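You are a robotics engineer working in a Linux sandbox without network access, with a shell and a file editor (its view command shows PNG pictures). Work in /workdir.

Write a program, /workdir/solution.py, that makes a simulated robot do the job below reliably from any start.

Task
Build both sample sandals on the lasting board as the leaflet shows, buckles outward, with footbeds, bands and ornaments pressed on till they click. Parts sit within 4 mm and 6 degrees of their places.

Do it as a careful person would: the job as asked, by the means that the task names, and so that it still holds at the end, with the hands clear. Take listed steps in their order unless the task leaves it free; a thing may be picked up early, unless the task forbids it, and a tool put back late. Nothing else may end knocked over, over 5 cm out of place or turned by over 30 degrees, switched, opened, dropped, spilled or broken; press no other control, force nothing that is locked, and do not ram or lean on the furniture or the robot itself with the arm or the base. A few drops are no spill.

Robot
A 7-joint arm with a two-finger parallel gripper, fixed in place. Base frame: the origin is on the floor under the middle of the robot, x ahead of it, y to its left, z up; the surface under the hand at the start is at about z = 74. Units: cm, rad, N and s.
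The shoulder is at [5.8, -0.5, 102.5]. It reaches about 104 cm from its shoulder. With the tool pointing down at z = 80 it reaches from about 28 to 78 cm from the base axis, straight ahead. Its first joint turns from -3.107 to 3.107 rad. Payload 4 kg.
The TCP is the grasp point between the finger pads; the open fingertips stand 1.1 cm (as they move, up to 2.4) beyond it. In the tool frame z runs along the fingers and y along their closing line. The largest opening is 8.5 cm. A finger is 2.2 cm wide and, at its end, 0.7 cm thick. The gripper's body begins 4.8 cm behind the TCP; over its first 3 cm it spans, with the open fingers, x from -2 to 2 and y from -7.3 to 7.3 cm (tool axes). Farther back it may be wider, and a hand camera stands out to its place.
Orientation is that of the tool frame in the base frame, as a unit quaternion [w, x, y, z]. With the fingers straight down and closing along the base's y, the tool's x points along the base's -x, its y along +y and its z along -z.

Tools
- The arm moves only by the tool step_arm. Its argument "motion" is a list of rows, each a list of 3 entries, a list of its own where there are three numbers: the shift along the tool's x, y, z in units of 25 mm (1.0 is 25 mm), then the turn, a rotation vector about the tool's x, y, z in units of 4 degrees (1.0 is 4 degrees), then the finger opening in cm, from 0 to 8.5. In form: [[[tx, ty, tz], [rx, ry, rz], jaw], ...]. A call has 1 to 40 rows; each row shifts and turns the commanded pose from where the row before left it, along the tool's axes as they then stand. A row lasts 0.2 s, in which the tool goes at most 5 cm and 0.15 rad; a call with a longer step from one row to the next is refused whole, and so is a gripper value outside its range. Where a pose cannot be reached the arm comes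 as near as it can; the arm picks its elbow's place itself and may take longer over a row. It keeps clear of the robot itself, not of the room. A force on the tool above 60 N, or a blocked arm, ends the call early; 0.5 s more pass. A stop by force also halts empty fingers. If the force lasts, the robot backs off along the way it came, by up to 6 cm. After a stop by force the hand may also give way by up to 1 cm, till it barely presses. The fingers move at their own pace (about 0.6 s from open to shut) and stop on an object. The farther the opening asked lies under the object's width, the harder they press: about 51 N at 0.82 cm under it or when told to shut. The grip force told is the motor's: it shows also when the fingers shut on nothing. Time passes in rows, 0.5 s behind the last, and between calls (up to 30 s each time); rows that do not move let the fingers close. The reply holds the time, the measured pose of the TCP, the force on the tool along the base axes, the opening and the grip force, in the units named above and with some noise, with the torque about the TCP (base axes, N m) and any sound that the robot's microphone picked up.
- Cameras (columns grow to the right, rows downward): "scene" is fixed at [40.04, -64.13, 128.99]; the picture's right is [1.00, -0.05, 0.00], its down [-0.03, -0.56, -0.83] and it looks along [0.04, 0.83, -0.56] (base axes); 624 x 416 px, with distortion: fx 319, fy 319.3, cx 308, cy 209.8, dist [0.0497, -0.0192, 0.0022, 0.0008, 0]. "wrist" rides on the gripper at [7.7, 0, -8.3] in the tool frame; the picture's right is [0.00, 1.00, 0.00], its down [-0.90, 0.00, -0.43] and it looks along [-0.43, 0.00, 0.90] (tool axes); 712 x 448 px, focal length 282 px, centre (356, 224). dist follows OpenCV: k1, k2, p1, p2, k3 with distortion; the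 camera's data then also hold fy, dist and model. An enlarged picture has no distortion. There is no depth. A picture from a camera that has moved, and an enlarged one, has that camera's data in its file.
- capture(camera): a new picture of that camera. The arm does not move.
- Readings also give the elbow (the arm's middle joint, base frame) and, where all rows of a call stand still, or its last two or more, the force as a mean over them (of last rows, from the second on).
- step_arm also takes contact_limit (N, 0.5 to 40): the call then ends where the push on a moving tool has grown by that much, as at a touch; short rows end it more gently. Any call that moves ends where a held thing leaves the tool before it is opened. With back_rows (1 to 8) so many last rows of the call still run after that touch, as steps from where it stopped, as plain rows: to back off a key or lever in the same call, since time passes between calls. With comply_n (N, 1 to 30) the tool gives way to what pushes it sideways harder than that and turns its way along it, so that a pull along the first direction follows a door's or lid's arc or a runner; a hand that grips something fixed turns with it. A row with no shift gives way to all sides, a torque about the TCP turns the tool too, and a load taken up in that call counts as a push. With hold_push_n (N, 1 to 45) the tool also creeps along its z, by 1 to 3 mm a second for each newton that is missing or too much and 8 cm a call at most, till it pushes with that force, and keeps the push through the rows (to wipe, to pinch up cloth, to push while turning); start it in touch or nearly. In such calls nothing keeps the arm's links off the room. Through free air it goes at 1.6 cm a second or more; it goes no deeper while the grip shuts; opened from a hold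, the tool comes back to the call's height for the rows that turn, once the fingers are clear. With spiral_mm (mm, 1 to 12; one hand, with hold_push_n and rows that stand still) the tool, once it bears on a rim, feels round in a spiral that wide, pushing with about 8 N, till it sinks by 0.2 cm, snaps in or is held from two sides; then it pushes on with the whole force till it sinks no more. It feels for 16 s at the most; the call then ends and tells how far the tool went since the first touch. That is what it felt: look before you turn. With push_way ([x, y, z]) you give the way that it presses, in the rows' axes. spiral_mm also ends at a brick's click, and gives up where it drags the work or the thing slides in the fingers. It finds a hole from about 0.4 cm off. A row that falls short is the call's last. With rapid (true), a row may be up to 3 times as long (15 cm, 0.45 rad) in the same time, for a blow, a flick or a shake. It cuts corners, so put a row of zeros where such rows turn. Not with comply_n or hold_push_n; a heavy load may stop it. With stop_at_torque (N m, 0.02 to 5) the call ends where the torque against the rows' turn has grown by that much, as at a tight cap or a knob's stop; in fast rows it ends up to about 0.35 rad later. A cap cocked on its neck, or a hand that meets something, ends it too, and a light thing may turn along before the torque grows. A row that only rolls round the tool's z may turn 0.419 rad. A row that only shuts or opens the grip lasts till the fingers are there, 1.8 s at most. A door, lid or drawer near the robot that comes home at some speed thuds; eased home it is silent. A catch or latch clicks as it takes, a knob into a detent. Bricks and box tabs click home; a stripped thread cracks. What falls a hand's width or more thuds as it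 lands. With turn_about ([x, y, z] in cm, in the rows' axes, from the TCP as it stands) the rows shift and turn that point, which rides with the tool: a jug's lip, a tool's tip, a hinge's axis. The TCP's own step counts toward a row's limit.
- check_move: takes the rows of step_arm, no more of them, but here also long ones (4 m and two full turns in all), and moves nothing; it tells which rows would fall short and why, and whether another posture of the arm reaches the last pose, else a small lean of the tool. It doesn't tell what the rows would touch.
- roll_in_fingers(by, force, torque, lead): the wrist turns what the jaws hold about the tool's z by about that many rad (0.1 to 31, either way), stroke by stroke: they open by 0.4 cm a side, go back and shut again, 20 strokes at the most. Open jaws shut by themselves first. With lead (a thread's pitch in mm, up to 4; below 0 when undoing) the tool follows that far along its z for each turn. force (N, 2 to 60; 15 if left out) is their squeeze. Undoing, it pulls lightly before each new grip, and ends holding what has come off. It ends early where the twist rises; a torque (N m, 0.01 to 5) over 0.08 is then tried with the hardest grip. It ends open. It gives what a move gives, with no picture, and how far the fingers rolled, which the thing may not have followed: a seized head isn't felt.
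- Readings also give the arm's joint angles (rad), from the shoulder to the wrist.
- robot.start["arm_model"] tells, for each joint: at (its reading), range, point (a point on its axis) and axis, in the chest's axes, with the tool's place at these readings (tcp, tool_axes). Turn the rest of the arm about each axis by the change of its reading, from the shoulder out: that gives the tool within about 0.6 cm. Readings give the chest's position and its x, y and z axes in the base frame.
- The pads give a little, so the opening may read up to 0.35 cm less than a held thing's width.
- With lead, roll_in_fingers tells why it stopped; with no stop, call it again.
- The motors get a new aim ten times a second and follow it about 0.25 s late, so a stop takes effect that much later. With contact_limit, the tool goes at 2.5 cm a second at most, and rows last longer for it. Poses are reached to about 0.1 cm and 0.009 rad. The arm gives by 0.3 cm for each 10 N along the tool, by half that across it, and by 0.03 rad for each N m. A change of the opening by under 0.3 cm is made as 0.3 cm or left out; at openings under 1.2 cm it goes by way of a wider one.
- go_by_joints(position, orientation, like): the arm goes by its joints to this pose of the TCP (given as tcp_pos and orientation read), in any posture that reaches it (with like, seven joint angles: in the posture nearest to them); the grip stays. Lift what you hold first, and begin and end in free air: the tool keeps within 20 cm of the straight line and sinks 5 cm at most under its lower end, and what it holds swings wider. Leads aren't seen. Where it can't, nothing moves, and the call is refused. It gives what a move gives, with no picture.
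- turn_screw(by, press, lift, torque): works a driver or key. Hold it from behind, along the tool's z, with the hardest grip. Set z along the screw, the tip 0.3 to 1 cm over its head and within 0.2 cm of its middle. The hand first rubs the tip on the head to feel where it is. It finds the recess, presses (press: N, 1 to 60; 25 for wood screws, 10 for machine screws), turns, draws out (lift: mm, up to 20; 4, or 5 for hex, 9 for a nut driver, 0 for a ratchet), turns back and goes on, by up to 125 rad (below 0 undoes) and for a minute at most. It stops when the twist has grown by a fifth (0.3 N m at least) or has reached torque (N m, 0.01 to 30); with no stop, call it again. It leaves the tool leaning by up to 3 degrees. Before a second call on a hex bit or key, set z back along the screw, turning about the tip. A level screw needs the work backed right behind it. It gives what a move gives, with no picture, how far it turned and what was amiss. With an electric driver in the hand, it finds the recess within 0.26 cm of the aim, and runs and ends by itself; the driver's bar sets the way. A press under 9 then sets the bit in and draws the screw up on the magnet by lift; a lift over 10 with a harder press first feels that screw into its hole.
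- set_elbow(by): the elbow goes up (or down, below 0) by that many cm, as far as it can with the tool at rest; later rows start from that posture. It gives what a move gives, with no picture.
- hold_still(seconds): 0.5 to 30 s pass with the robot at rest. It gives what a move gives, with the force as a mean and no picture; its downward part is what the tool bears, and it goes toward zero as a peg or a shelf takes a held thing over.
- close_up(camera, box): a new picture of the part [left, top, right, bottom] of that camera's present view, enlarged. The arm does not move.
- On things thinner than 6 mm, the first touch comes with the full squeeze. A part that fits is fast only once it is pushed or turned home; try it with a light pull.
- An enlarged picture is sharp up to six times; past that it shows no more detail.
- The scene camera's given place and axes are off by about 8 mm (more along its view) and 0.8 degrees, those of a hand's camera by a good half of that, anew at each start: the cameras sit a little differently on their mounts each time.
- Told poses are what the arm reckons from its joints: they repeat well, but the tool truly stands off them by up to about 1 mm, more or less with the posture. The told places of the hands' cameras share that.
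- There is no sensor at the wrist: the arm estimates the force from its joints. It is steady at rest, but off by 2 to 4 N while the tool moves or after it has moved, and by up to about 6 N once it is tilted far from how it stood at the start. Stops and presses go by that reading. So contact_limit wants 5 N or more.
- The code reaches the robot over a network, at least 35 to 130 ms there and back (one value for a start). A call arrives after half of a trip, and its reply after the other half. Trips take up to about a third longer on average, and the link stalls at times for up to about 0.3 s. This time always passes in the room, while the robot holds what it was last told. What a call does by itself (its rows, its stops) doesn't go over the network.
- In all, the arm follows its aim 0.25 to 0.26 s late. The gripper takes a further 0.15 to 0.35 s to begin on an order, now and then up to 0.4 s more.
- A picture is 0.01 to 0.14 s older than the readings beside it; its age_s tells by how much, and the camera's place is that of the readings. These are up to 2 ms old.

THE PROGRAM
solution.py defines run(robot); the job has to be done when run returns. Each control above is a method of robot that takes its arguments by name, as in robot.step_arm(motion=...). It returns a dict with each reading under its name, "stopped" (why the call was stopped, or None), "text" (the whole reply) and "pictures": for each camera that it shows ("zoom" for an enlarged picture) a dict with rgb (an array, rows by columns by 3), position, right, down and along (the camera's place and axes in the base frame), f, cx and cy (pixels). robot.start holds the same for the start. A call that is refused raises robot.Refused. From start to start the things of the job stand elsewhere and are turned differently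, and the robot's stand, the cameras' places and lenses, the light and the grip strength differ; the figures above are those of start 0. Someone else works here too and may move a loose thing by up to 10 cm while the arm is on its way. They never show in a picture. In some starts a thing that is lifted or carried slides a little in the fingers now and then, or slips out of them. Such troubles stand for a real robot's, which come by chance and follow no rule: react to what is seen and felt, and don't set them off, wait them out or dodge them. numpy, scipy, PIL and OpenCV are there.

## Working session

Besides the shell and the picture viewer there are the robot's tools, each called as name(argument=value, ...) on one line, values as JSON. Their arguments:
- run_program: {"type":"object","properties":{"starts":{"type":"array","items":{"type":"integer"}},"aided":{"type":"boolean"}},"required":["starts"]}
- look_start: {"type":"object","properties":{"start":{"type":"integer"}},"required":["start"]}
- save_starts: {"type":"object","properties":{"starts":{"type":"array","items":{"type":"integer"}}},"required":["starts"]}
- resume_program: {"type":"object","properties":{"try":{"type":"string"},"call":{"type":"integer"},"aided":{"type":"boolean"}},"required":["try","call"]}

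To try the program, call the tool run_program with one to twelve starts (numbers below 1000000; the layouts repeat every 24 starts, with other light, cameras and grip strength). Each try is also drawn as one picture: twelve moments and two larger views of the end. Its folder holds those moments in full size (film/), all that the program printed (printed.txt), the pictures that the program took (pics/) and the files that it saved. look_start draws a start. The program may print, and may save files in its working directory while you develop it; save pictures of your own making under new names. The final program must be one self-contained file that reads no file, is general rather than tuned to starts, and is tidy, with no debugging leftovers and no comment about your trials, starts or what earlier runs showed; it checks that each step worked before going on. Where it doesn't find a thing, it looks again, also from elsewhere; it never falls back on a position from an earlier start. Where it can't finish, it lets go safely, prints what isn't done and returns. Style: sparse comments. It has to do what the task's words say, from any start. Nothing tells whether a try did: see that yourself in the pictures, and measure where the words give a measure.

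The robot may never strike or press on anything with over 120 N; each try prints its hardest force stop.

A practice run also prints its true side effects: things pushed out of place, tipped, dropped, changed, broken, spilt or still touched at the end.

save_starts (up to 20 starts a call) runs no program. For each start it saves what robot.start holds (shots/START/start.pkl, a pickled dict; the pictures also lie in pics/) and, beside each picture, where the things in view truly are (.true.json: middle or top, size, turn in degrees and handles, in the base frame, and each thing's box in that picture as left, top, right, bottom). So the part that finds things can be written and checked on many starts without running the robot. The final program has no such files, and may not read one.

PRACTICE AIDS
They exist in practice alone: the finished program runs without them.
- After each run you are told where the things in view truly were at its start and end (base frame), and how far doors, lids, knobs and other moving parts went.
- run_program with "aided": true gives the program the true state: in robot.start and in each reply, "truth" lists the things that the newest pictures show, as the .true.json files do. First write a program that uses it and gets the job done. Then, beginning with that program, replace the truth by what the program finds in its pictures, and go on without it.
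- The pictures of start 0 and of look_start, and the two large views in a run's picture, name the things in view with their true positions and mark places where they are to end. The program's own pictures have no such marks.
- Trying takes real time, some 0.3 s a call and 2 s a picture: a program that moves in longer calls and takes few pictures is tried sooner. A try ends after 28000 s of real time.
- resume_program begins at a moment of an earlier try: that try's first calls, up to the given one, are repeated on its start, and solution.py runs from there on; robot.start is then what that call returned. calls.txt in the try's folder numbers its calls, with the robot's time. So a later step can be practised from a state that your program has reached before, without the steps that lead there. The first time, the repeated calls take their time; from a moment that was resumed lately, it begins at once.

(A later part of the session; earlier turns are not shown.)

```bash
cd /workdir; cat src/k_work.py src/z_run.py
```

```text
# ---------------------------------------------------------------- building

TRIES = 18
SQUEEZE = 1.0
GUIDE_FORCE, FULL_FORCE = 16.0, 48.0
NUDGED = [0.5, 0.5, 0.15, 0.005, 0.005, 0.02]


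def padded(points, margin=1.0):
    return (points[:, None] + grid((-margin, margin), (-margin, margin), (0,))).reshape(-1, 3)


class Builder(Bench):
    """Puts the parts on, one by one."""

    def seat(self, part):
        return (part.base.pose if part.base else self.board) @ part.seat

    def miss(self, part, place):
        """How far a part at the place is from its seat at most: sideways, and in height."""
        return mismatch(part, place, self.seat(part))

    def add(self, part):
        if part.done: return  #DEV
        for _ in range(TRIES):
            try:
                if self.in_hand is not None:
                    self.put_aside()
                if part.pose is None:
                    self.find(part)
                self.advance(part)
            except (Trouble, self.arm.robot.Refused) as trouble:
                print(f'{part.name}: {trouble}')
                log('TROUBLE', trouble)  #DEV
                part.pose, part.upset = None, True
                self.regain_balance()
            checkpoint(self, part.name)  #DEV
            if part.done:
                return
            if part.vain_searches > 3:
                break
        raise Trouble(f'the {part.name} would not go on')

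    def regain_balance(self):
        """After a trouble: notes whether the part is still in the hand, and draws the hand up."""
        if self.in_hand is not None and self.width > THIN and not self.arm.squeezing:
            self.in_hand = None
        if self.arm.tool[2, 3] < TABLE + 16:
            self.arm.glide(shift(z=3) @ self.arm.aim)

    def find(self, part):
        self.arm.grip(OPEN)
        near = self.arm.tool[:3, 3] * [1, 1, 0] + TABLE * Z
        views = [self.look_at(patch(shift(*near), (-18, 18), (-18, 18)), 42)]
        if part.upset:
            views.append(self.check_board())
            seat = self.seat(part)
            if np.linalg.norm((near - seat[:3, 3])[:2]) < 12 or part.vain_searches:
                with contextlib.suppress(Trouble):
                    part.pose, part.upset = self.study(part, seat[:3, 3], seat), False
        self.sweep(views, part)
        part.vain_searches = part.vain_searches + 1 if part.pose is None else 0
        if part.pose is None:
            self.forget_near(near, np.inf)
            raise Trouble('it was not found')

    def advance(self, part):
        """Brings the part one move nearer to its seat."""
        sideways, height = self.miss(part, part.pose)
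        if sideways < 0.5 and height < 0.9 and part.clicked:
            part.done = True
            return
        if sideways < 0.5 and height < 0.9 and part.presses < 3:
            return self.press_home(part)
        if sideways < 0.3 and height < 0.25:
            part.done = True
            return print(f'{part.name}: it sits home, but no click was heard')
        room = self.room(part)
        final = free_costs(room, part, self.seat(part), 2.0)[part.twins].min(0)
        here = free_costs(room, part, part.pose)
        direct = (here + final).min()
        log('advance', part.name, show(part.pose), 'direct', round(direct, 2), 'here', round(here.min(), 2), 'final', round(final.min(), 2))  #DEV
        flat = part.kind not in BANDS and part.pose[2, 2] > 0.99 and part.pose[2, 3] < TABLE + 0.3
        if flat and (np.isinf(here).all() or part.kind in THICKNESS and direct > final.min() + 1.5):
            worst = min(direct - 0.7, final.min() + 2.5) if np.isfinite(here).any() else np.inf
            for costs in (final, np.zeros(len(final))):
                drag = plan_drag(room, part, costs, self.edge, worst)
                if drag is not None:
                    return self.drag(part, *drag)
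                if np.isfinite(here).any():
                    break
        grasp, place = plan_transfer(room, part, here, final, self.edge)
        if grasp is None:
            return self.shove(part, *plan_shove(room, part))
        self.pick(part, grasp)
        if place is None:
            self.mount(part)
        else:
            self.put_down(place)

    def sighted(self, part, view, least):
        """Measures a resting part anew, if the view shows it near where it was last seen."""
        for play, angle in ((0.6, 0.1), (1.8, 0.35)):
            with contextlib.suppress(Trouble):
                place, share = fit_level([view], part.shape, part.pose, play, angle, self.around(part))
                log('sight', show(part.pose), show(place), round(share, 2))  #DEV
                if share > least:
                    part.pose = buckle_righted(view, part, place)
                    return True
        return False

    def approach(self, part, grasp):
        """Brings the hand over a resting part, making sure that this still lies where it was seen."""
        expected = apply(part.pose, part.points)
        self.go(shift(z=RISE) @ part.pose @ grasp)
        hidden = self.eyes.misses(apply(inv(self.arm.tool), expected)).mean() > 0.5
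        seen = not hidden and self.sighted(part, self.eyes.look(padded(expected, 1.5)), 0.62)
        if not seen and not self.sighted(part, self.look_at(padded(expected, 2.5), 30), 0.5):
            raise Trouble('it is not where it was')
        moved = np.linalg.norm(apply(part.pose, part.points) - expected, axis=1).max()
        goal = part.pose @ grasp
        if moved > 3 or moved > 0.5 and not self.room(part).allows(goal[None], self.arm.jaw, over=-0.1)[0]:
            raise Trouble('it lies otherwise than was thought')
        if not seen:
            self.go(shift(z=RISE) @ goal)
        self.arm.move(shift(z=RISE - 1) @ goal)
        return goal

    def forget_near(self, place, reach=16):
        for part in self.parts:
            if not part.done and part.pose is not None and np.linalg.norm(part.pose[:2, 3] - place[:2]) < reach:
                part.pose = None

    def drag(self, part, tool, way):
        log('drag', show(tool), way.round(1))  #DEV
        arm = self.arm
        arm.grip(PRESS_GAP)
        tool = self.approach(part, inv(part.pose) @ tool)
        arm.touch(shift(z=1) @ tool, step=0.4)
        if arm.tool[2, 3] < tool[2, 3] + 1.4:
            arm.touch(shift(z=0.2 - part.top[2]) @ tool)
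        part.pose = None
        if abs(arm.tool[2, 3] - tool[2, 3]) > 0.45:
            raise Trouble('the fingers did not come down on its top')
        arm.move(shift(z=-0.15) @ arm.aim)
        arm.move(shift(*way) @ arm.aim, step=0.6)
        arm.lift_off(3.5)
        self.find(part)

    def shove(self, part, tool, way):
        log('shove', show(tool), way.round(1))  #DEV
        arm = self.arm
        arm.grip(PRESS_GAP)
        tool = self.approach(part, inv(part.pose) @ tool)
        part.shoves += 1
        part.pose, part.upset = None, True
        arm.touch(tool, step=0.4)
        arm.touch(shift(*way) @ arm.aim, step=0.4)
        arm.glide(shift(*-0.3 * unit(way)) @ arm.aim)
        arm.lift_off(RISE)

    def pick(self, part, choice):
        arm, grasp, width = self.arm, part.grasps[choice], part.widths[choice]
        log('pick', grasp[:3, 3].round(2), 'width', round(width, 2), 'lean', np.degrees(np.arctan2((part.pose @ grasp)[2, 0], -(part.pose @ grasp)[2, 2])).round())  #DEV
        arm.grip(opening(width))
        goal = self.approach(part, grasp)
        # If it has to be picked up again, other grasps get their turn.
        alike = np.abs(part.grasps - grasp).max((1, 2)) < 0.7
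        part.costs = part.costs + 0.2 * alike * (part.picks > 0)
        part.picks += 1
        arm.touch(goal, step=0.4)
        if arm.tool[2, 3] > goal[2, 3] + 0.35:
            part.costs = part.costs + alike
            self.forget_near(goal[:3, 3])
            raise Trouble('the fingers came down on something')
        arm.grip(width - SQUEEZE)
        if abs(arm.gap - width) > 1 or width > THIN and not arm.squeezing:
            arm.grip(opening(width))
            raise Trouble('the fingers missed it')
        held = inv(arm.tool) @ part.pose
        self.in_hand, self.grasp, self.width, self.picked_at = part, grasp, width, goal
        self.held, self.grip_seen = shift(y=-(held @ grasp)[1, 3]) @ held, False
        arm.move(shift(z=RISE) @ arm.aim, step=1.5)

    def look_at_load(self):
        return self.eyes.look(padded(apply(self.arm.tool, self.load())))

    def weigh_up(self, view):
        """Measures how the part sits in the fingers; it may have slid and swung about their closing line."""
        part, expected = self.in_hand, view.tool @ self.held
        squeezed = (self.arm.gap - 0.16) / self.width if part.kind == 'outsole' else 1
        shape, pinch = part.shape.squeezed(self.held, squeezed), inv(self.held) @ shift(z=fingertip(self.width) - 0.5)
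        frame = pinch @ pose(turn(Y, np.arctan2(pinch[2, 0], pinch[2, 2])))
        guesses = [(expected, [0.3, 0.2, 0.25, 0.02, 0.03, 0.025]), (expected, [0.6, 0.15, 0.3, 0.03, 0.1, 0.2])]
        guesses += [(expected @ frame @ pose(turn(Y, swing)) @ inv(frame), [1.1, 0.15, 1.2, 0.03, 0.1, 0.04])
                    for swing in np.radians(sorted(range(-40, 41, 8), key=abs))]
        place, share = None, 0
        for k, (guess, spread) in enumerate(guesses):
            with contextlib.suppress(Trouble):
                found = fit([view], shape, guess, spread, frame, self.around(part))
                place, share = found if found[1] > share + 0.04 * (k > 0) else (place, share)
            if share > 0.87:
                break
        log('in hand', k, place is not None and tw(inv(view.tool) @ place @ inv(self.held)), round(share, 2))  #DEV
        self.grip_seen = share > 0.65
        if not self.grip_seen:
            raise Trouble('it has slid in the fingers')
        self.held = inv(view.tool) @ place
        if buckle_righted(view, part, place) is not place:
            raise Trouble('its buckle is on the other side')

    def let_go(self):
        part, arm = self.in_hand, self.arm
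        part.pose, self.in_hand = arm.tool @ self.held, None
        arm.grip(opening(self.width))
        arm.move(shift(z=RISE) @ arm.aim)

    def put_down(self, place):
        part, arm = self.in_hand, self.arm
        log('put down', show(place))  #DEV
        self.go(shift(z=RISE) @ place @ inv(self.held))
        if self.width > THIN:
            self.weigh_up(self.look_at_load())
        goal = place @ inv(self.held)
        arm.move(shift(z=3) @ goal)
        arm.touch(shift(z=0.6) @ goal, step=0.4)
        if arm.tool[2, 3] > goal[2, 3] + 0.9:
            self.forget_near(place[:3, 3])
            raise Trouble('something lies where it was to be put down')
        arm.touch(shift(z=-0.15) @ goal)
        self.let_go()
        part.pose = place
        if not part.lies_flat(place):
            part.pose, part.upset = None, True

    def put_aside(self):
        """Puts the part back where it was picked up, however it sits in the fingers."""
        part, sag = self.in_hand, TABLE - apply(self.picked_at, self.load())[:, 2].min()
        self.go(shift(z=4 + max(sag, 0)) @ self.picked_at)
        self.arm.touch(self.picked_at, step=0.3)
        self.let_go()
        part.pose = None

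    def hidden_share(self, tool, points):
        """How many of the points the hand and its load would hide from the camera."""
        eye, local = self.eyes.mount[:3, 3], apply(inv(tool), points)
        rays = local[:, None] + np.linspace(0, 1, 100)[:, None] * (eye - local)[:, None]
        return np.mean(self.eyes.misses(local) | self.in_hand.shape.contains(apply(inv(self.held), rays)).any(1))

    def hover(self, part):
        """Holds the part above its seat so that the camera sees both; returns which way round it will go on."""
        room, seat = self.room(), self.seat(part)
        goals = seat @ part.symmetries @ inv(self.held)
        feet = apply(seat, part.points[part.points[:, 2] < 0.01]) + part.depth * Z
        joints, slack = joints_for(goals)
        costs = (np.arccos(np.clip(-goals[:, 2, 2], -1, 1)) ** 2 + 4 * np.maximum(0.25 - slack, 0)
                 + 0.03 * np.abs(joints - self.arm.joints).max(1))
        for k in np.argsort(costs):
            if not room.allows(goals[k][None], opening(self.width), over=-0.25)[0]:
                continue
            heights, ahead = part.depth + np.array([3, 4.5, 2]), unit(goals[k][:3, 0] * [1, 1, 0])
            if part.kind in THICKNESS:
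                heights = heights if self.grip_seen else (8, 9.5, 11)
                offsets = [seat[:3, 1] * way * 7.5 + up * Z for way in (-part.side, part.side) for up in heights]
            else:
                offsets = [across * np.cross(Z, ahead) - back * ahead + up * Z
                           for across, back, up in grid((0, 2.5, -2.5), (3, 2, 4.5, 1, 0, -2), heights)]
                offsets.sort(key=lambda offset: self.hidden_share(shift(*offset) @ goals[k], feet) // 0.26)
            for offset in offsets:
                tools = pose(p=offset * grid((0, 0.5, 1), (0,), (1,))[:, [0, 0, 2]]) @ goals[k]
                if room.allows(tools, self.arm.gap, self.load(), over=0.3).all():
                    log('hover', (offset @ goals[k][:3, :3]).round(1))  #DEV
                    self.go(tools[-1])
                    return part.symmetries[k], offset[2]
        raise Trouble('it cannot be put on as it is held')

    def sight_base(self, part, view):
        """Measures the base in the same picture as the held part, so that the camera's errors cancel."""
        base = part.base if part.base and part.base.base else None
        shape, expected = (base.shape, base.pose) if base else (self.board_shape, self.board)
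        others = [(part.shape, view.tool @ self.held), *self.around(base)]
        level = shift(*shape.points.mean(0))
        across_view = level @ pose((inv(expected) @ view.camera)[:3, :3])
        place, share = None, 0
        for frame, spread in ((level, NUDGED), (level, [1.0, 1.0, 0.2, 0.005, 0.005, 0.03]),
                              (across_view, [0.7, 0.7, 0.4, 0.008, 0.008, 0.008])):
            found = fit([view], shape, expected, spread, frame, others)
            place, share = found if found[1] > share + 0.05 else (place, share)
            log('base', show(expected), tw(inv(expected) @ found[0]), round(found[1], 2))  #DEV
            if share > 0.7:
                break
        if share < 0.45:
            raise Trouble('its base is not where it was')
        self.carry_along(place @ inv(expected), part.side if base else None)

    def has_turned(self):
        """Looks whether the held part has turned in the fingers since it was last seen."""
        before = self.held
        self.weigh_up(self.look_at_load())
        return apart(before, self.held)[1] > 0.07

    def push_on(self, part, goal):
        """Lowers the held part onto its seat and presses; tells whether it has gone in far enough to be let go."""
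        arm, clicks, home = self.arm, self.arm.clicks, goal[2, 3]
        entered = home + (0.17 if part.kind in ORNAMENTS else 0.35 if part.base else 0.55)

        def on_rim():
            return arm.clicks == clicks and entered - 0.05 < arm.tool[2, 3] < home + part.depth + 0.3

        arm.touch(shift(z=part.depth + 0.5) @ goal, step=0.4)
        if part.kind == 'flower' and self.has_turned():
            return False
        if arm.tool[2, 3] < home + part.depth + 0.9:
            arm.glide(rest=1)
            arm.touch(shift(z=-0.2) @ goal)
        log('touched', (arm.tool - goal)[:3, 3].round(2))  #DEV
        if part.base and on_rim():
            arm.press(GUIDE_FORCE, home + 0.12)
            log('guided', (arm.tool - goal)[:3, 3].round(2))  #DEV
        if part.base and on_rim():
            arm.feel_round(GUIDE_FORCE)
            log('felt', (arm.tool - goal)[:3, 3].round(2))  #DEV
        went_in = arm.tool[2, 3] < entered
        if went_in and part.clicks and arm.clicks == clicks:
            arm.press(FULL_FORCE, home - 0.3)
            log('pressed', (arm.tool - goal)[:3, 3].round(2))  #DEV
        part.clicked, part.presses = arm.clicks > clicks, 0
        if went_in and part.kind not in THICKNESS and not part.clicked:
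            # It may only have given way in the fingers.
            self.weigh_up(self.look_at_load())
            sideways, height = self.miss(part, arm.tool @ self.held)
            log('unclicked', round(sideways, 2), round(height, 2))  #DEV
            went_in = sideways < 0.5 and height < part.depth - 0.15
        return went_in or part.clicked

    def mount(self, part):
        arm = self.arm
        if part.kind in THICKNESS:
            self.hover(part)
            self.weigh_up(self.look_at_load())
        for _ in range(4):
            turned, height = self.hover(part)
            both = np.vstack([apply(T, part.points) for T in (arm.tool @ self.held, self.seat(part))])
            view = self.eyes.look(padded(both, 1.5))
            self.weigh_up(view)
            if part.kind in ORNAMENTS and (self.grasp @ self.held)[2, 2] < 0.97:
                raise Trouble('it has tipped in the fingers')
            self.sight_base(part, view)
            goal = self.seat(part) @ turned @ inv(self.held)
            if not self.room().allows(goal[None], opening(self.width), over=-0.25)[0]:
                continue
            arm.move(shift(z=height) @ goal)
            if self.push_on(part, goal):
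                self.let_go()
                part.pose = self.seat(part) @ turned
                return self.inspect(part)
            arm.move(shift(z=height + goal[2, 3] - arm.aim[2, 3]) @ arm.aim, step=0.6)
        raise Trouble('it does not go in')

    def inspect(self, part):
        """Measures a part that has just been put on."""
        view = self.eyes.look(padded(apply(part.pose, part.points)))
        expected, others, best = part.pose, self.around(part), (None, 0)
        frame, rise = shift(*part.shape.points.mean(0)), 0.05 if part.clicked else 0.2
        for play, angle, search in ((0.1, 0.01, False), (0.5, 0.05, True)):
            found = fit([view], part.shape, expected, [play, play, rise, 0.01, 0.01, angle], frame, others, search)
            best = max(best, found, key=lambda other: other[1])
            log('inspect', tw(inv(self.seat(part)) @ best[0]), round(best[1], 2))  #DEV
            if best[1] > 0.75:
                break
        part.pose = best[0] if best[1] > 0.55 else expected if part.clicked else None
        if part.pose is None:
            raise Trouble('it is not on its seat')
        sideways, height = self.miss(part, part.pose)
        log('miss', round(sideways, 2), round(height, 2), part.clicked)  #DEV
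        part.done = part.clicked or (not part.clicks and sideways < (0.35 if part.base else 0.21) and height < 0.3)

    def press_home(self, part):
        """Presses on top of a part that sits on its seat; an outsole is also eased into its recess."""
        arm, clicks, seat = self.arm, self.arm.clicks, self.seat(part)
        spots = [part.top] if part.base else [part.top + x * X for x in (-9.5, 0, 3)]
        spot = max(spots, key=lambda spot: np.linalg.norm(apply(seat, spot) - apply(part.pose, spot)))
        point, along = apply(part.pose, spot), heading(seat[:, 0])
        tools = fingertip_poses(point, [along, along + np.pi])
        tool = first_allowed(self.room(part), tools, PRESS_GAP, [0 * Z, RISE * Z])
        if tool is None:
            raise Trouble('its top cannot be reached')
        arm.grip(PRESS_GAP)
        self.go(shift(z=3) @ tool)
        arm.move(shift(z=1.5) @ tool, rest=1)
        arm.touch(shift(z=-0.5) @ tool)
        if not part.base:
            way = (apply(seat, spot) - point) * [1, 1, 0]
            arm.move(shift(z=-0.15) @ arm.aim)
            arm.move(shift(*(way + 0.15 * unit(way))) @ arm.aim, step=0.15, rest=1)
        elif arm.clicks == clicks:
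            arm.press(FULL_FORCE + 3 * part.presses if part.clicks else GUIDE_FORCE, tool[2, 3] - 1.5)
        part.presses += 1
        part.clicked = arm.clicks > clicks
        if part.clicked:
            part.pose = shift(z=(seat - part.pose)[2, 3]) @ part.pose
        arm.lift_off(RISE)
        arm.grip(OPEN)
        self.inspect(part)

    def check(self):
        """Looks the finished sandals over against the board; returns the parts that are not seen to sit right."""
        self.arm.grip(OPEN)
        area = patch(self.board @ shift(z=BOARD_TOP + 3), (-13, 13), (-11, 11))
        doubtful = [part for part in self.parts if part.clicks]
        for yaw in (0, 1.6, -1.6, 2.5):
            view = self.look_at(area, 25, yaw=heading(self.board[:, 0]) + yaw)
            board = fit([view], self.board_shape, self.board, NUDGED, others=self.around(None))[0]
            doubtful = [part for part in doubtful if not self.sits_right(part, view, board)]
            if not doubtful:
                break
        return doubtful

    def sits_right(self, part, view, board):
        seat = functools.reduce(np.matmul, [other.seat for other in [part, *part.bases()][::-1]], board)
        try:
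            place, share = fit([view], part.shape, board @ inv(self.board) @ part.pose,
                               [0.4, 0.4, 0.1, 0.01, 0.01, 0.05], others=self.around(part))
        except Trouble:
            return False
        log('check', part.name, tw(inv(seat) @ place), round(share, 2))  #DEV
        return share > 0.5 and apart(place, seat)[0] < 0.4

    def stand_clear(self):
        """Leaves the hand empty, open and well above the bench."""
        arm = self.arm
        if self.in_hand is not None:
            try:
                self.put_aside()
            except Trouble:
                arm.glide(shift(z=TABLE - arm.tool[2, 3]) @ arm.tool, step=0.5, contact_limit=6)
                self.let_go()
        if arm.tool[2, 3] < TABLE + 20:
            for up in (14, 9, 4):
                if self.room().allows(shift(z=up) @ arm.aim[None], arm.jaw)[0]:
                    arm.glide(shift(z=up) @ arm.aim)
                    break
        arm.grip(OPEN)


def run(robot):
    builder = begin(robot, Builder)  #DEV builder = Builder(robot)
    try:
        builder.survey()
        for part in builder.parts:
            builder.add(part)
        for part in builder.check():
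            print(f'The {part.name} went on, but was not seen to sit right at the end.')
    except Exception as trouble:
        import traceback; traceback.print_exc()  #DEV
        print(f'Stopped: {trouble}.')
    with contextlib.suppress(Trouble, robot.Refused):
        builder.stand_clear()
    missing = [part.name for part in builder.parts if not part.done]
    print(f"Not done: {', '.join(missing)}." if missing else 'Both sandals are built.')
    dump(builder)  #DEV
```

run_program(starts=[305,373,386,412,334,335])

```text
start 305: the program ran to its end; ended at 956 s after 498 calls; force stops 0; side effects: none; picture: runs/055_start305/film.png
truly, at the start (base frame, cm): left outsole middle [71.3, 5.5, 75.1], turned 91.0 degrees; left midsole middle [70.2, 50.5, 74.5], turned 92.0 degrees; right outsole middle [72.5, 40.3, 75.1], turned -90.0 degrees; right midsole middle [67.9, -5.0, 74.5], turned 85.0 degrees; left footbed middle [66.1, -23.2, 74.5], turned 18.0 degrees; toe band middle [51.7, -1.5, 75.0], turned -148.0 degrees; flower ornament middle [50.1, 31.5, 74.5], turned 119.0 degrees; buckle band middle [35.0, 51.0, 75.0], turned 61.0 degrees; instep band middle [53.8, -22.6, 75.1], turned 60.0 degrees; concho ornament middle [57.0, 5.3, 74.5], turned -144.0 degrees; right footbed middle [64.3, 65.5, 74.5], turned 101.0 degrees; toe band middle [55.7, 42.4, 75.0], turned -175.0 degrees; flower ornament middle [50.9, 24.4, 74.5], turned 106.0 degrees; buckle band middle [42.1, -3.8, 75.0], turned -23.0 degrees; instep band middle [36.4, 66.9, 75.1], turned 23.0 degrees; concho ornament middle [51.8, 52.3, 74.5], turned 140.0 degrees
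truly, at the end (base frame, cm): left outsole middle [67.2, 17.8, 76.7], turned 89.0 degrees; left midsole middle [67.1, 17.8, 76.9], turned 89.0 degrees; right outsole middle [67.0, 28.3, 76.7], turned 89.0 degrees; right midsole middle [66.9, 28.3, 76.9], turned 89.0 degrees; left footbed middle [67.2, 17.8, 78.0], turned 90.0 degrees; toe band middle [60.5, 18.1, 79.8], turned 89.0 degrees; flower ornament middle [60.5, 18.1, 81.8], turned 89.0 degrees; buckle band middle [64.4, 17.7, 80.1], turned 90.0 degrees; instep band middle [68.3, 17.7, 80.8], turned -90.0 degrees; concho ornament middle [68.3, 17.7, 83.8], turned -101.0 degrees; right footbed middle [67.0, 28.3, 78.0], turned 89.0 degrees; toe band middle [60.4, 28.1, 79.8], turned 89.0 degrees; flower ornament middle [60.4, 28.1, 81.8], turned 90.0 degrees; buckle band middle [64.2, 28.4, 80.1], turned 89.0 degrees; instep band middle [68.2, 28.4, 80.8], turned 89.0 degrees; concho ornament middle [68.2, 28.4, 83.8], turned 110.0 degrees
Both sandals are built.

start 373: the program ran to its end; ended at 1033 s after 545 calls; force stops 0; side effects: none; picture: runs/055_start373/film.png
truly, at the start (base frame, cm): left outsole middle [69.3, -4.6, 75.1], turned 95.0 degrees; left midsole middle [67.5, 41.5, 74.5], turned 89.0 degrees; right outsole middle [68.5, 31.3, 75.1], turned 94.0 degrees; right midsole middle [72.8, -15.5, 74.5], turned -95.0 degrees; left footbed middle [78.6, -32.2, 74.5], turned -124.0 degrees; toe band middle [42.2, -14.2, 75.0], turned 117.0 degrees; flower ornament middle [50.8, 8.6, 74.5], turned -109.0 degrees; buckle band middle [39.0, 50.8, 75.0], turned -176.0 degrees; instep band middle [58.4, -38.0, 75.1], turned 31.0 degrees; concho ornament middle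 [52.2, -11.6, 74.5], turned -20.0 degrees; right footbed middle [67.9, 58.9, 74.5], turned -157.0 degrees; toe band middle [41.0, 39.2, 75.0], turned -51.0 degrees; flower ornament middle [52.3, -3.3, 74.5], turned 6.0 degrees; buckle band middle [54.7, -25.9, 75.0], turned -124.0 degrees; instep band middle [51.8, 43.3, 75.1], turned 131.0 degrees; concho ornament middle [52.1, 30.1, 74.5], turned 84.0 degrees
truly, at the end (base frame, cm): left outsole middle [66.9, 7.8, 76.7], turned 90.0 degrees; left midsole middle [67.0, 7.8, 76.9], turned 90.0 degrees; right outsole middle [67.1, 18.2, 76.7], turned 90.0 degrees; right midsole middle [67.2, 18.2, 76.9], turned 90.0 degrees; left footbed middle [66.9, 7.8, 78.0], turned 90.0 degrees; toe band middle [60.3, 8.0, 79.8], turned 90.0 degrees; flower ornament middle [60.3, 8.0, 81.8], turned -135.0 degrees; buckle band middle [64.2, 7.7, 80.1], turned 90.0 degrees; instep band middle [68.1, 7.7, 80.8], turned 90.0 degrees; concho ornament middle [68.1, 7.7, 83.8], turned 30.0 degrees; right footbed middle [67.1, 18.2, 78.0], turned 90.0 degrees; toe band middle [60.5, 18.0, 79.8], turned 90.0 degrees; flower ornament middle [60.5, 18.0, 81.8], turned 0.0 degrees; buckle band middle [64.4, 18.3, 80.1], turned 90.0 degrees; instep band middle [68.3, 18.3, 80.8], turned 90.0 degrees; concho ornament middle [68.3, 18.3, 83.8], turned 99.0 degrees
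Both sandals are built.

start 386: the program ran to its end; ended at 953 s after 509 calls; force stops 0; side effects: none; picture: runs/055_start386/film.png
truly, at the start (base frame, cm): left outsole middle [64.9, 4.9, 75.1], turned 85.0 degrees; left midsole middle [59.8, 53.3, 74.5], turned 82.0 degrees; right outsole middle [65.6, 40.5, 75.1], turned 90.0 degrees; right midsole middle [63.4, -7.0, 74.5], turned 88.0 degrees; left footbed middle [76.8, -23.1, 74.5], turned -119.0 degrees; toe band middle [45.2, 6.0, 76.0], turned 87.0 degrees; flower ornament middle [46.5, 23.7, 74.5], turned 94.0 degrees; buckle band middle [37.9, 61.7, 75.0], turned 141.0 degrees; instep band middle [50.9, -19.8, 75.1], turned -137.0 degrees; concho ornament middle [50.2, 6.6, 74.5], turned 87.0 degrees; right footbed middle [56.1, 67.1, 74.5], turned -105.0 degrees; toe band middle [42.3, 50.5, 75.0], turned -12.0 degrees; flower ornament middle [36.6, -3.9, 74.5], turned -28.0 degrees; buckle band middle [47.7, -9.2, 75.0], turned -74.0 degrees; instep band middle [28.7, 56.1, 75.1], turned 83.0 degrees; concho ornament middle [48.0, 39.7, 74.5], turned 18.0 degrees
truly, at the end (base frame, cm): left outsole middle [62.2, 17.8, 76.7], turned 90.0 degrees; left midsole middle [62.2, 17.8, 76.9], turned 90.0 degrees; right outsole middle [62.2, 28.3, 76.7], turned 90.0 degrees; right midsole middle [62.2, 28.3, 76.9], turned 90.0 degrees; left footbed middle [62.2, 17.8, 78.0], turned 90.0 degrees; toe band middle [55.5, 18.0, 79.8], turned 90.0 degrees; flower ornament middle [55.5, 18.0, 81.8], turned 90.0 degrees; buckle band middle [59.4, 17.6, 80.1], turned 90.0 degrees; instep band middle [63.3, 17.6, 80.8], turned 90.0 degrees; concho ornament middle [63.3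, 17.6, 83.8], turned 133.0 degrees; right footbed middle [62.2, 28.3, 78.1], turned 90.0 degrees; toe band middle [55.6, 28.1, 79.9], turned 90.0 degrees; flower ornament middle [55.6, 28.1, 81.9], turned 0.0 degrees; buckle band middle [59.4, 28.4, 80.2], turned 90.0 degrees; instep band middle [63.4, 28.4, 80.9], turned 90.0 degrees; concho ornament middle [63.4, 28.4, 83.9], turned 17.0 degrees
right outsole: it is not where it was
Both sandals are built.

start 412: the program ran to its end; ended at 964 s after 538 calls; force stops 0; side effects: none; picture: runs/055_start412/film.png
truly, at the start (base frame, cm): left outsole middle [67.7, 4.6, 75.1], turned 87.0 degrees; left midsole middle [70.2, 52.0, 74.5], turned 93.0 degrees; right outsole middle [69.4, 40.7, 75.1], turned 87.0 degrees; right midsole middle [70.3, -5.4, 74.5], turned 89.0 degrees; left footbed middle [68.4, -22.5, 74.5], turned 5.0 degrees; toe band middle [51.5, 7.9, 75.0], turned -32.0 degrees; flower ornament middle [50.3, 24.9, 74.5], turned -167.0 degrees; buckle band middle [37.2, 54.5, 75.0], turned -176.0 degrees; instep band middle [53.1, -11.7, 75.1], turned -24.0 degrees; concho ornament middle [54.5, 36.7, 74.5], turned -125.0 degrees; right footbed middle [74.4, 64.4, 74.5], turned 86.0 degrees; toe band middle [49.2, 52.9, 75.0], turned 139.0 degrees; flower ornament middle [51.8, 0.6, 74.5], turned 177.0 degrees; buckle band middle [57.1, -22.9, 75.0], turned 28.0 degrees; instep band middle [44.7, 62.7, 75.1], turned 64.0 degrees; concho ornament middle [49.5, 41.4, 74.5], turned 108.0 degrees
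truly, at the end (base frame, cm): left outsole middle [67.2, 17.8, 76.7], turned 90.0 degrees; left midsole middle [67.2, 17.9, 76.9], turned 89.0 degrees; right outsole middle [67.2, 28.3, 76.7], turned 90.0 degrees; right midsole middle [67.2, 28.3, 76.9], turned 90.0 degrees; left footbed middle [67.2, 17.8, 78.0], turned 90.0 degrees; toe band middle [60.5, 18.1, 79.8], turned 90.0 degrees; flower ornament middle [60.5, 18.1, 81.8], turned 179.0 degrees; buckle band middle [64.4, 17.7, 80.1], turned 90.0 degrees; instep band middle [68.3, 17.7, 80.8], turned 90.0 degrees; concho ornament middle [68.3, 17.7, 83.8], turned -135.0 degrees; right footbed middle [67.2, 28.3, 78.0], turned 89.0 degrees; toe band middle [60.5, 28.2, 79.8], turned 90.0 degrees; flower ornament middle [60.5, 28.2, 81.8], turned 180.0 degrees; buckle band middle [64.4, 28.5, 80.1], turned 90.0 degrees; instep band middle [68.4, 28.5, 80.8], turned 89.0 degrees; concho ornament middle [68.4, 28.5, 83.8], turned 7.0 degrees
right buckle band: the arm stopped in row 5: the held thing left the tool; the commanded pose is now the measured one
Both sandals are built.

start 334: the program ran to its end; ended at 964 s after 491 calls; force stops 0; side effects: none; picture: runs/055_start334/film.png
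truly, at the start (base frame, cm): left outsole middle [71.0, 14.6, 75.1], turned 94.0 degrees; left midsole middle [74.6, 60.9, 74.5], turned 83.0 degrees; right outsole middle [68.5, 49.9, 75.1], turned 87.0 degrees; right midsole middle [66.9, 4.3, 74.5], turned 87.0 degrees; left footbed middle [73.2, -13.2, 74.5], turned 24.0 degrees; toe band middle [48.9, 6.8, 75.0], turned -119.0 degrees; flower ornament middle [51.3, 15.6, 74.5], turned -14.0 degrees; buckle band middle [51.5, 65.1, 75.0], turned -74.0 degrees; instep band middle [53.9, -15.1, 75.1], turned 146.0 degrees; concho ornament middle [51.4, 22.1, 74.5], turned 92.0 degrees; right footbed middle [61.6, 74.8, 74.5], turned 92.0 degrees; toe band middle [34.5, 66.8, 75.0], turned 39.0 degrees; flower ornament middle [50.3, 26.6, 74.5], turned 70.0 degrees; buckle band middle [53.7, -6.5, 75.0], turned 12.0 degrees; instep band middle [52.2, 48.8, 75.1], turned 105.0 degrees; concho ornament middle [50.4, 57.3, 74.5], turned 17.0 degrees
truly, at the end (base frame, cm): left outsole middle [67.1, 27.8, 76.7], turned 90.0 degrees; left midsole middle [67.1, 27.9, 76.9], turned 90.0 degrees; right outsole middle [67.2, 38.2, 76.7], turned 90.0 degrees; right midsole middle [67.1, 38.3, 76.9], turned 90.0 degrees; left footbed middle [67.1, 27.8, 78.0], turned 90.0 degrees; toe band middle [60.5, 28.1, 79.8], turned 90.0 degrees; flower ornament middle [60.5, 28.1, 81.8], turned -45.0 degrees; buckle band middle [64.3, 27.7, 80.1], turned 90.0 degrees; instep band middle [68.3, 27.7, 80.8], turned 90.0 degrees; concho ornament middle [68.3, 27.7, 83.8], turned 107.0 degrees; right footbed middle [67.2, 38.2, 78.0], turned 90.0 degrees; toe band middle [60.5, 38.0, 79.8], turned 90.0 degrees; flower ornament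 middle [60.5, 38.0, 81.8], turned 45.0 degrees; buckle band middle [64.4, 38.4, 80.1], turned 90.0 degrees; instep band middle [68.3, 38.4, 80.8], turned 90.0 degrees; concho ornament middle [68.3, 38.4, 83.8], turned -14.0 degrees
Both sandals are built.

start 335: the program ran to its end; ended at 1039 s after 1681 calls; force stops 0; side effects: none; picture: runs/055_start335/film.png
truly, at the start (base frame, cm): left outsole middle [63.0, 0.5, 75.1], turned 92.0 degrees; left midsole middle [69.1, 45.9, 74.5], turned 98.0 degrees; right outsole middle [64.2, 34.5, 75.1], turned 88.0 degrees; right midsole middle [64.6, -9.2, 74.5], turned 91.0 degrees; left footbed middle [57.0, -27.9, 74.5], turned -10.0 degrees; toe band middle [45.7, -8.4, 75.0], turned 136.0 degrees; flower ornament middle [46.0, -0.3, 74.5], turned 44.0 degrees; buckle band middle [27.1, 47.0, 75.0], turned -5.0 degrees; instep band middle [47.1, -17.9, 75.1], turned -9.0 degrees; concho ornament middle [45.3, 5.9, 74.5], turned 113.0 degrees; right footbed middle [62.1, 64.3, 74.5], turned 14.0 degrees; toe band middle [38.9, 45.1, 75.0], turned -180.0 degrees; flower ornament middle [45.5, 17.0, 74.5], turned 113.0 degrees; buckle band middle [29.2, -8.2, 75.0], turned -136.0 degrees; instep band middle [46.8, 42.8, 75.1], turned 175.0 degrees; concho ornament middle [45.5, 29.7, 74.5], turned 81.0 degrees
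truly, at the end (base frame, cm): left outsole middle [62.1, 12.8, 76.7], turned 90.0 degrees; left midsole middle [62.1, 12.8, 76.9], turned 90.0 degrees; right outsole middle [62.1, 23.3, 76.7], turned 90.0 degrees; right midsole middle [62.2, 23.3, 76.9], turned 90.0 degrees; left footbed middle [62.1, 12.8, 78.0], turned 90.0 degrees; toe band middle [55.5, 13.0, 79.8], turned 90.0 degrees; flower ornament middle [55.5, 13.0, 81.8], turned 45.0 degrees; buckle band middle [59.4, 12.6, 80.1], turned 90.0 degrees; instep band middle [63.3, 12.6, 80.8], turned 90.0 degrees; concho ornament middle [63.3, 12.6, 83.8], turned 83.0 degrees; right footbed middle [62.1, 23.3, 78.0], turned 90.0 degrees; toe band middle [55.5, 23.1, 79.8], turned -90.0 degrees; flower ornament middle [55.5, 23.1, 81.8], turned 90.0 degrees; buckle band middle [59.4, 23.5, 80.1], turned 90.0 degrees; instep band middle [63.3, 23.5, 80.8], turned 90.0 degrees; concho ornament middle [63.3, 23.5, 83.8], turned 35.0 degrees
right buckle band: it lies otherwise than was thought
Both sandals are built.
```

```bash
cd /workdir; cat lg.sh; cat stats.py | head -40; ./lg.sh 055_start386 | grep -n -E "footbed|snap|pressed|miss|check|TROUBLE|identify" | head -80
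```

```text
#!/bin/bash
cat /workdir/runs/$1*/log.txt | sed 's/joints allow[^]]*\]//; s/mean force: \[[^]]*\]//; s/; the commanded pose now lies.*got//; s/the force on the tool changed by as much as was asked/TOUCH/; s/np.float64//g; s/contact_limit/cl/; s/    step_arm/ s/'
import sys,glob,re,collections
for run in sorted(glob.glob(f'/workdir/runs/{sys.argv[1]}*')):
    part=None; seq=collections.OrderedDict()
    for l in open(run+'/log.txt'):
        l=l.split('] ',1)[-1]
        m=re.match(r'advance (\w+) (\w+)',l)
        if m: part=m[1][0]+m[2][:3]; seq.setdefault(part,'')
        if part is None: continue
        for k,c in (('drag','D'),('pick','p'),('put down','d'),('touched','t'),('guided','g'),('felt','F'),('pressed','P'),('unclicked','U'),('TROUBLE','!'),('miss','.')):
            if l.startswith(k): seq[part]+=c+('w' if k=='pick' and 'width 0.9' in l else '')
    chk=[(l.split('check ')[1].split(' [')[0],[float(x) for x in re.findall(r'-?\d+\.\d+',l.split('[')[2])]) for l in open(run+'/log.txt') if '] check ' in l]
    w=max([(round((v[0]**2+v[1]**2+v[2]**2)**.5,2),n) for n,v in chk],default=''); lo=min([(v[6],n) for n,v in chk],default='')
    print(run.split('start')[1],' '.join(f'{k}:{v}' for k,v in seq.items() if not re.fullmatch(r'(D|pd)?ptg?P?\.',v)),'|',w,lo)
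23:[20] identify left flower (46.51,23.72,74.00 y93.7 t0.0) 1.0
26:[22] identify left concho (50.28,6.59,74.00 y89.8 t0.0) 0.96
29:[24] identify left toe band (45.28,6.07,74.00 y86.6 t0.0) 0.96
32:[26] identify right buckle band (49.87,-8.53,75.00 y-74.0 t90.0) 0.88
35:[28] identify left instep band (53.02,-22.00,75.10 y43.1 t90.0) 0.95
38:[30] identify right flower (36.67,-3.90,74.00 y106.6 t0.0) 0.98
41:[32] identify right concho (48.01,39.61,74.00 y90.8 t0.0) 0.77
44:[34] identify right toe band (42.67,52.50,75.00 y168.3 t90.0) 0.93
47:[36] identify left buckle band (36.53,60.08,75.00 y-38.9 t90.0) 0.93
50:[38] identify right instep band (25.76,56.58,75.10 y-97.6 t90.0) 0.91
84:[59] miss 0.11 0.07 False
97:[64] TROUBLE it is not where it was
147:[97] miss 0.07 0.11 False
178:[116] miss 0.05 0.02 False
209:[135] miss 0.03 0.0 False
211:[135] advance left footbed (76.83,-23.09,74.00 y-119.5 t0.0) direct 2.61 here 0.16 final 0.13
227:[148] CHECKPOINT left footbed
228:[148] advance left footbed (74.36,-18.70,74.00 y-119.6 t0.0) direct 1.51 here 0.13 final 0.13
262:[171] pressed [ 0.18 -0.   -0.26]
267:[174] miss 0.07 0.2 False
268:[174] CHECKPOINT left footbed
278:[184]  s 4  [63.58, 18.04, 80.94] F [-11.4, -1.8, 36.7] gap 0.81 0.6   heard: snap
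284:[188] miss 0.02 0.08 True
285:[188] CHECKPOINT left footbed
286:[188] advance right footbed (56.19,67.31,74.00 y-104.6 t0.0) direct inf here inf final 0.13
302:[201] CHECKPOINT right footbed
303:[201] advance right footbed (57.29,58.84,74.00 y-55.9 t0.0) direct 1.15 here 0.25 final 0.13
336:[224]  s 4  [66.85, 28.34, 78.55] F [0.3, 0.5, 32.8] gap 5.64 44.7   heard: snap
338:[225] pressed [ 0.13  0.07 -1.01]
343:[228] miss 0.16 0.02 True
344:[228] CHECKPOINT right footbed
391:[262]  s 2  [61.87, 17.73, 80.8] F [-5.5, -0.8, 30.6] gap 4.67 40.5   heard: snap
393:[263] pressed [ 0.05 -0.02 -0.23]
398:[266] miss 0.06 0.05 True
426:[286]  s 4  [61.92, 28.41, 81.05] F [-7.4, -1.7, 23.1] gap 4.67 39.7   heard: snap
428:[287] pressed [-0.02  0.05 -0.07]
433:[290] miss 0.1 0.1 True
486:[325]  s 3  [57.99, 17.71, 80.7] F [-3.1, 0.9, 23.9] gap 5.75 39.5   heard: snap
488:[326] pressed [ 0.04 -0.01 -0.2 ]
493:[329] miss 0.03 0.01 True
545:[363]  s 3  [58.14, 28.4, 80.9] F [-2.1, -0.1, 22.3] gap 5.75 38.8   heard: snap
547:[364] pressed [-0.08 -0.01 -0.21]
552:[367] miss 0.08 0.08 True
577:[384]  s 4  [55.7, 18.06, 80.45] F [-4.0, 0.7, 31.7] gap 6.08 37.9   heard: snap
579:[385] pressed [ 0.1  -0.   -0.35]
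584:[388] miss 0.06 0.03 True
630:[420]  s 3  [54.29, 28.16, 80.81] F [-3.7, 0.4, 17.0] gap 6.08 39.1   heard: snap
632:[421] pressed [ 0.    0.03 -0.2 ]
638:[424] miss 0.26 0.05 True
667:[443] miss 0.05 0.02 True
689:[457]  s 4  [63.43, 28.5, 85.99] F [-3.5, 1.9, 11.5] gap 2.4 38.4   heard: snap
691:[458] pressed [-0.01  0.08 -0.02]
696:[461] miss 0.07 0.02 True
721:[477]  s 3  [55.62, 18.06, 83.84] F [-4.0, 0.5, 12.4] gap 2.59 36.3   heard: snap
723:[478] pressed [-0.09 -0.01 -0.08]
728:[481] miss 0.06 0.01 True
753:[497]  s 4  [55.67, 28.02, 84.08] F [-3.3, 0.5, 8.0] gap 2.59 44.8   heard: snap
755:[498] pressed [-0.11  0.08 -0.06]
760:[501] miss 0.02 0.02 True
765:[504] check left footbed [0.14 0.03 0.07 | -0.1 0.3 0.1] 0.87
766:[504] check right footbed [0.18 0.04 0.18 | 0.1 -0.2 -0.3] 0.67
767:[504] check left instep band [-0.16 -0.10 0.01 | 0.2 -0.0 -1.9] 0.78
768:[504] check right instep band [0.23 -0.01 0.09 | -0.6 -0.2 179.6] 0.69
769:[504] check left buckle band [-0.18 0.01 0.07 | 0.0 -0.1 0.6] 0.65
770:[504] check right buckle band [0.25 0.11 0.10 | 0.1 -0.3 -0.5] 0.73
771:[504] check left toe band [-0.17 -0.05 0.06 | 0.2 0.1 -179.6] 0.77
772:[504] check right toe band [0.21 0.05 0.11 | -0.1 0.1 180.0] 0.8
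773:[504] check left concho [-0.14 -0.05 0.02 | 0.2 0.2 -134.9] 0.68
774:[504] check right concho [0.34 0.33 0.12 | 0.2 -0.3 0.1] 0.61
775:[504] check left flower [-0.16 -0.04 0.07 | 0.3 0.1 -179.7] 0.95
776:[504] check right flower [0.18 0.08 0.13 | 0.0 -0.1 45.4] 0.91
779:[506] check right concho [0.17 0.06 0.11 | 0.2 -0.3 0.1] 0.88
```

View /workdir/runs/055_start386/film.png

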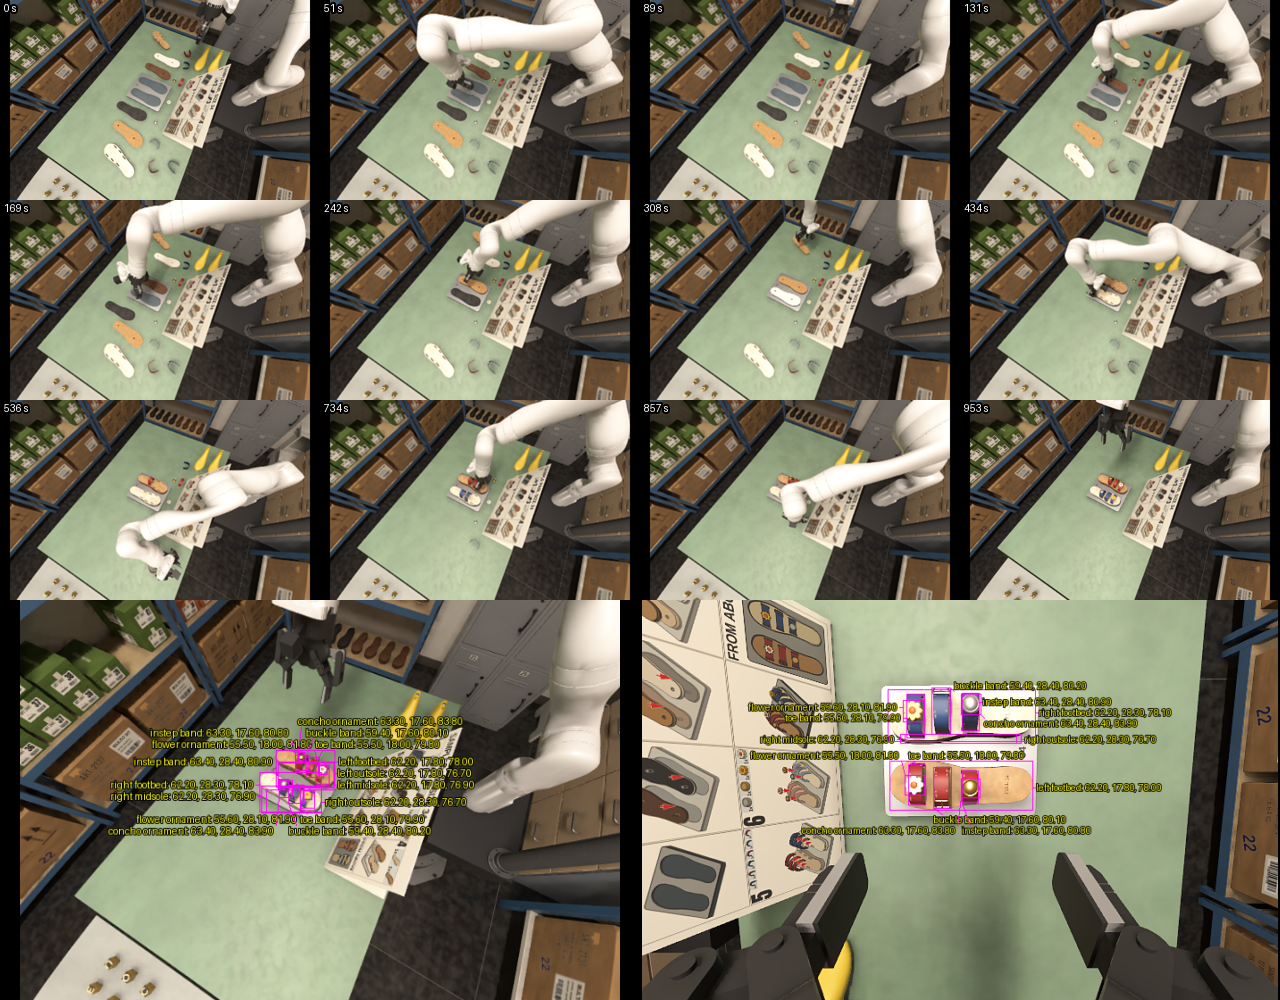

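```bash
cd /workdir; grep -h "identify" runs/04[5-9]*/log.txt runs/05*/log.txt | grep -v "identify None" | awk '{s=$NF; b=int(s*20)/20; c[b]++} END{for(k in c) print k, c[k]}' | sort -n; grep "identify" runs/04[0-5]*/log.txt runs/05[45]*/log.txt | grep -v "identify None" | awk '$NF<0.62'; python3 stats.py 055
```

```text
0.4 3
0.45 1
0.5 3
0.55 3
0.6 1
0.65 3
0.7 1
0.75 2
0.8 1
0.85 11
0.9 44
0.95 90
1 38
runs/041_start58/log.txt:[29] identify left buckle band (71.11,43.95,74.00 y-151.4 t0.0) 0.5
runs/041_start58/log.txt:[58] identify left toe band (76.95,-18.14,74.00 y177.7 t0.0) 0.6
runs/041_start58/log.txt:[60] identify left buckle band (80.35,-34.24,74.00 y171.4 t0.0) 0.47
runs/041_start58/log.txt:[62] identify right buckle band (83.11,-34.52,74.00 y172.3 t0.0) 0.5
runs/041_start58/log.txt:[66] identify left buckle band (81.48,12.40,74.00 y90.3 t0.0) 0.41
runs/041_start58/log.txt:[83] identify left buckle band (81.48,14.60,74.00 y-89.9 t0.0) 0.42
runs/041_start58/log.txt:[95] identify left buckle band (57.31,62.49,74.00 y27.8 t0.0) 0.58
runs/041_start58/log.txt:[97] identify left buckle band (60.85,64.28,74.00 y-155.7 t0.0) 0.47
runs/041_start58/log.txt:[182] identify left buckle band (60.78,63.90,74.00 y-154.3 t0.0) 0.61
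runs/041_start58/log.txt:[198] identify left buckle band (80.46,14.40,74.00 y89.8 t0.0) 0.57
runs/041_start58/log.txt:[321] identify right buckle band (45.86,45.28,74.00 y128.0 t0.0) 0.4
runs/041_start58/log.txt:[384] identify left toe band (49.58,29.46,74.00 y113.4 t0.0) 0.45
runs/041_start58/log.txt:[428] identify left buckle band (80.54,17.31,74.00 y90.2 t0.0) 0.44
runs/041_start58/log.txt:[432] identify left buckle band (80.50,12.71,74.00 y90.1 t0.0) 0.61
runs/041_start58/log.txt:[442] identify left buckle band (44.39,49.35,74.00 y11.5 t0.0) 0.49
runs/041_start58/log.txt:[553] identify left buckle band (44.82,49.30,74.00 y9.6 t0.0) 0.41
runs/041_start61/log.txt:[297] identify left buckle band (63.31,-16.85,74.00 y171.7 t0.0) 0.59
runs/041_start61/log.txt:[322] identify left buckle band (63.09,-12.76,74.00 y44.1 t0.0) 0.49
runs/045_start63/log.txt:[29] identify right flower (49.48,12.17,74.00 y128.8 t0.0) 0.58
runs/045_start68/log.txt:[290] identify left buckle band (51.54,-9.49,74.00 y-49.5 t0.0) 0.53
runs/054_start306/log.txt:[157] identify right instep band (55.98,-18.03,74.00 y123.9 t0.0) 0.42
runs/054_start306/log.txt:[261] identify left buckle band (41.94,60.37,74.00 y124.5 t0.0) 0.53
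runs/054_start58/log.txt:[183] identify right buckle band (51.72,-29.10,74.00 y97.6 t0.0) 0.5
runs/054_start58/log.txt:[196] identify right buckle band (43.22,-37.60,74.00 y-78.8 t0.0) 0.41
runs/054_start58/log.txt:[209] identify left instep band (38.10,-31.95,74.00 y109.7 t0.0) 0.41
runs/054_start58/log.txt:[235] identify right buckle band (43.48,-9.09,75.00 y-151.2 t90.0) 0.58
runs/054_start58/log.txt:[1120] identify right concho (61.87,1.90,74.00 y99.9 t0.0) 0.46
runs/055_start335/log.txt:[196] identify right instep band (28.13,-38.37,74.00 y108.4 t0.0) 0.56
305 rflo:ptgF. | (0.32, 'right buckle band') (0.76, 'right buckle band')
334 rfoo:DDptP.. rcon:ptgFP. | (0.21, 'right buckle band') (0.78, 'left buckle band')
335 rbuc:pw!pwdptP. | (0.32, 'right buckle band') (0.64, 'right concho')
373 lfoo:DDptP. rfoo:DDDptP. rbuc:pdptgFP. ltoe:pwdptP. lcon:ptgF. | (0.29, 'left instep band') (0.74, 'left buckle band')
386 rout:p!pt. lfoo:DptP.. | (0.49, 'right concho') (0.61, 'right concho')
412 rfoo:DptP.. rins:pwdptgPUtgP. rbuc:p!ptP. | (0.28, 'left buckle band') (0.78, 'right buckle band')
```

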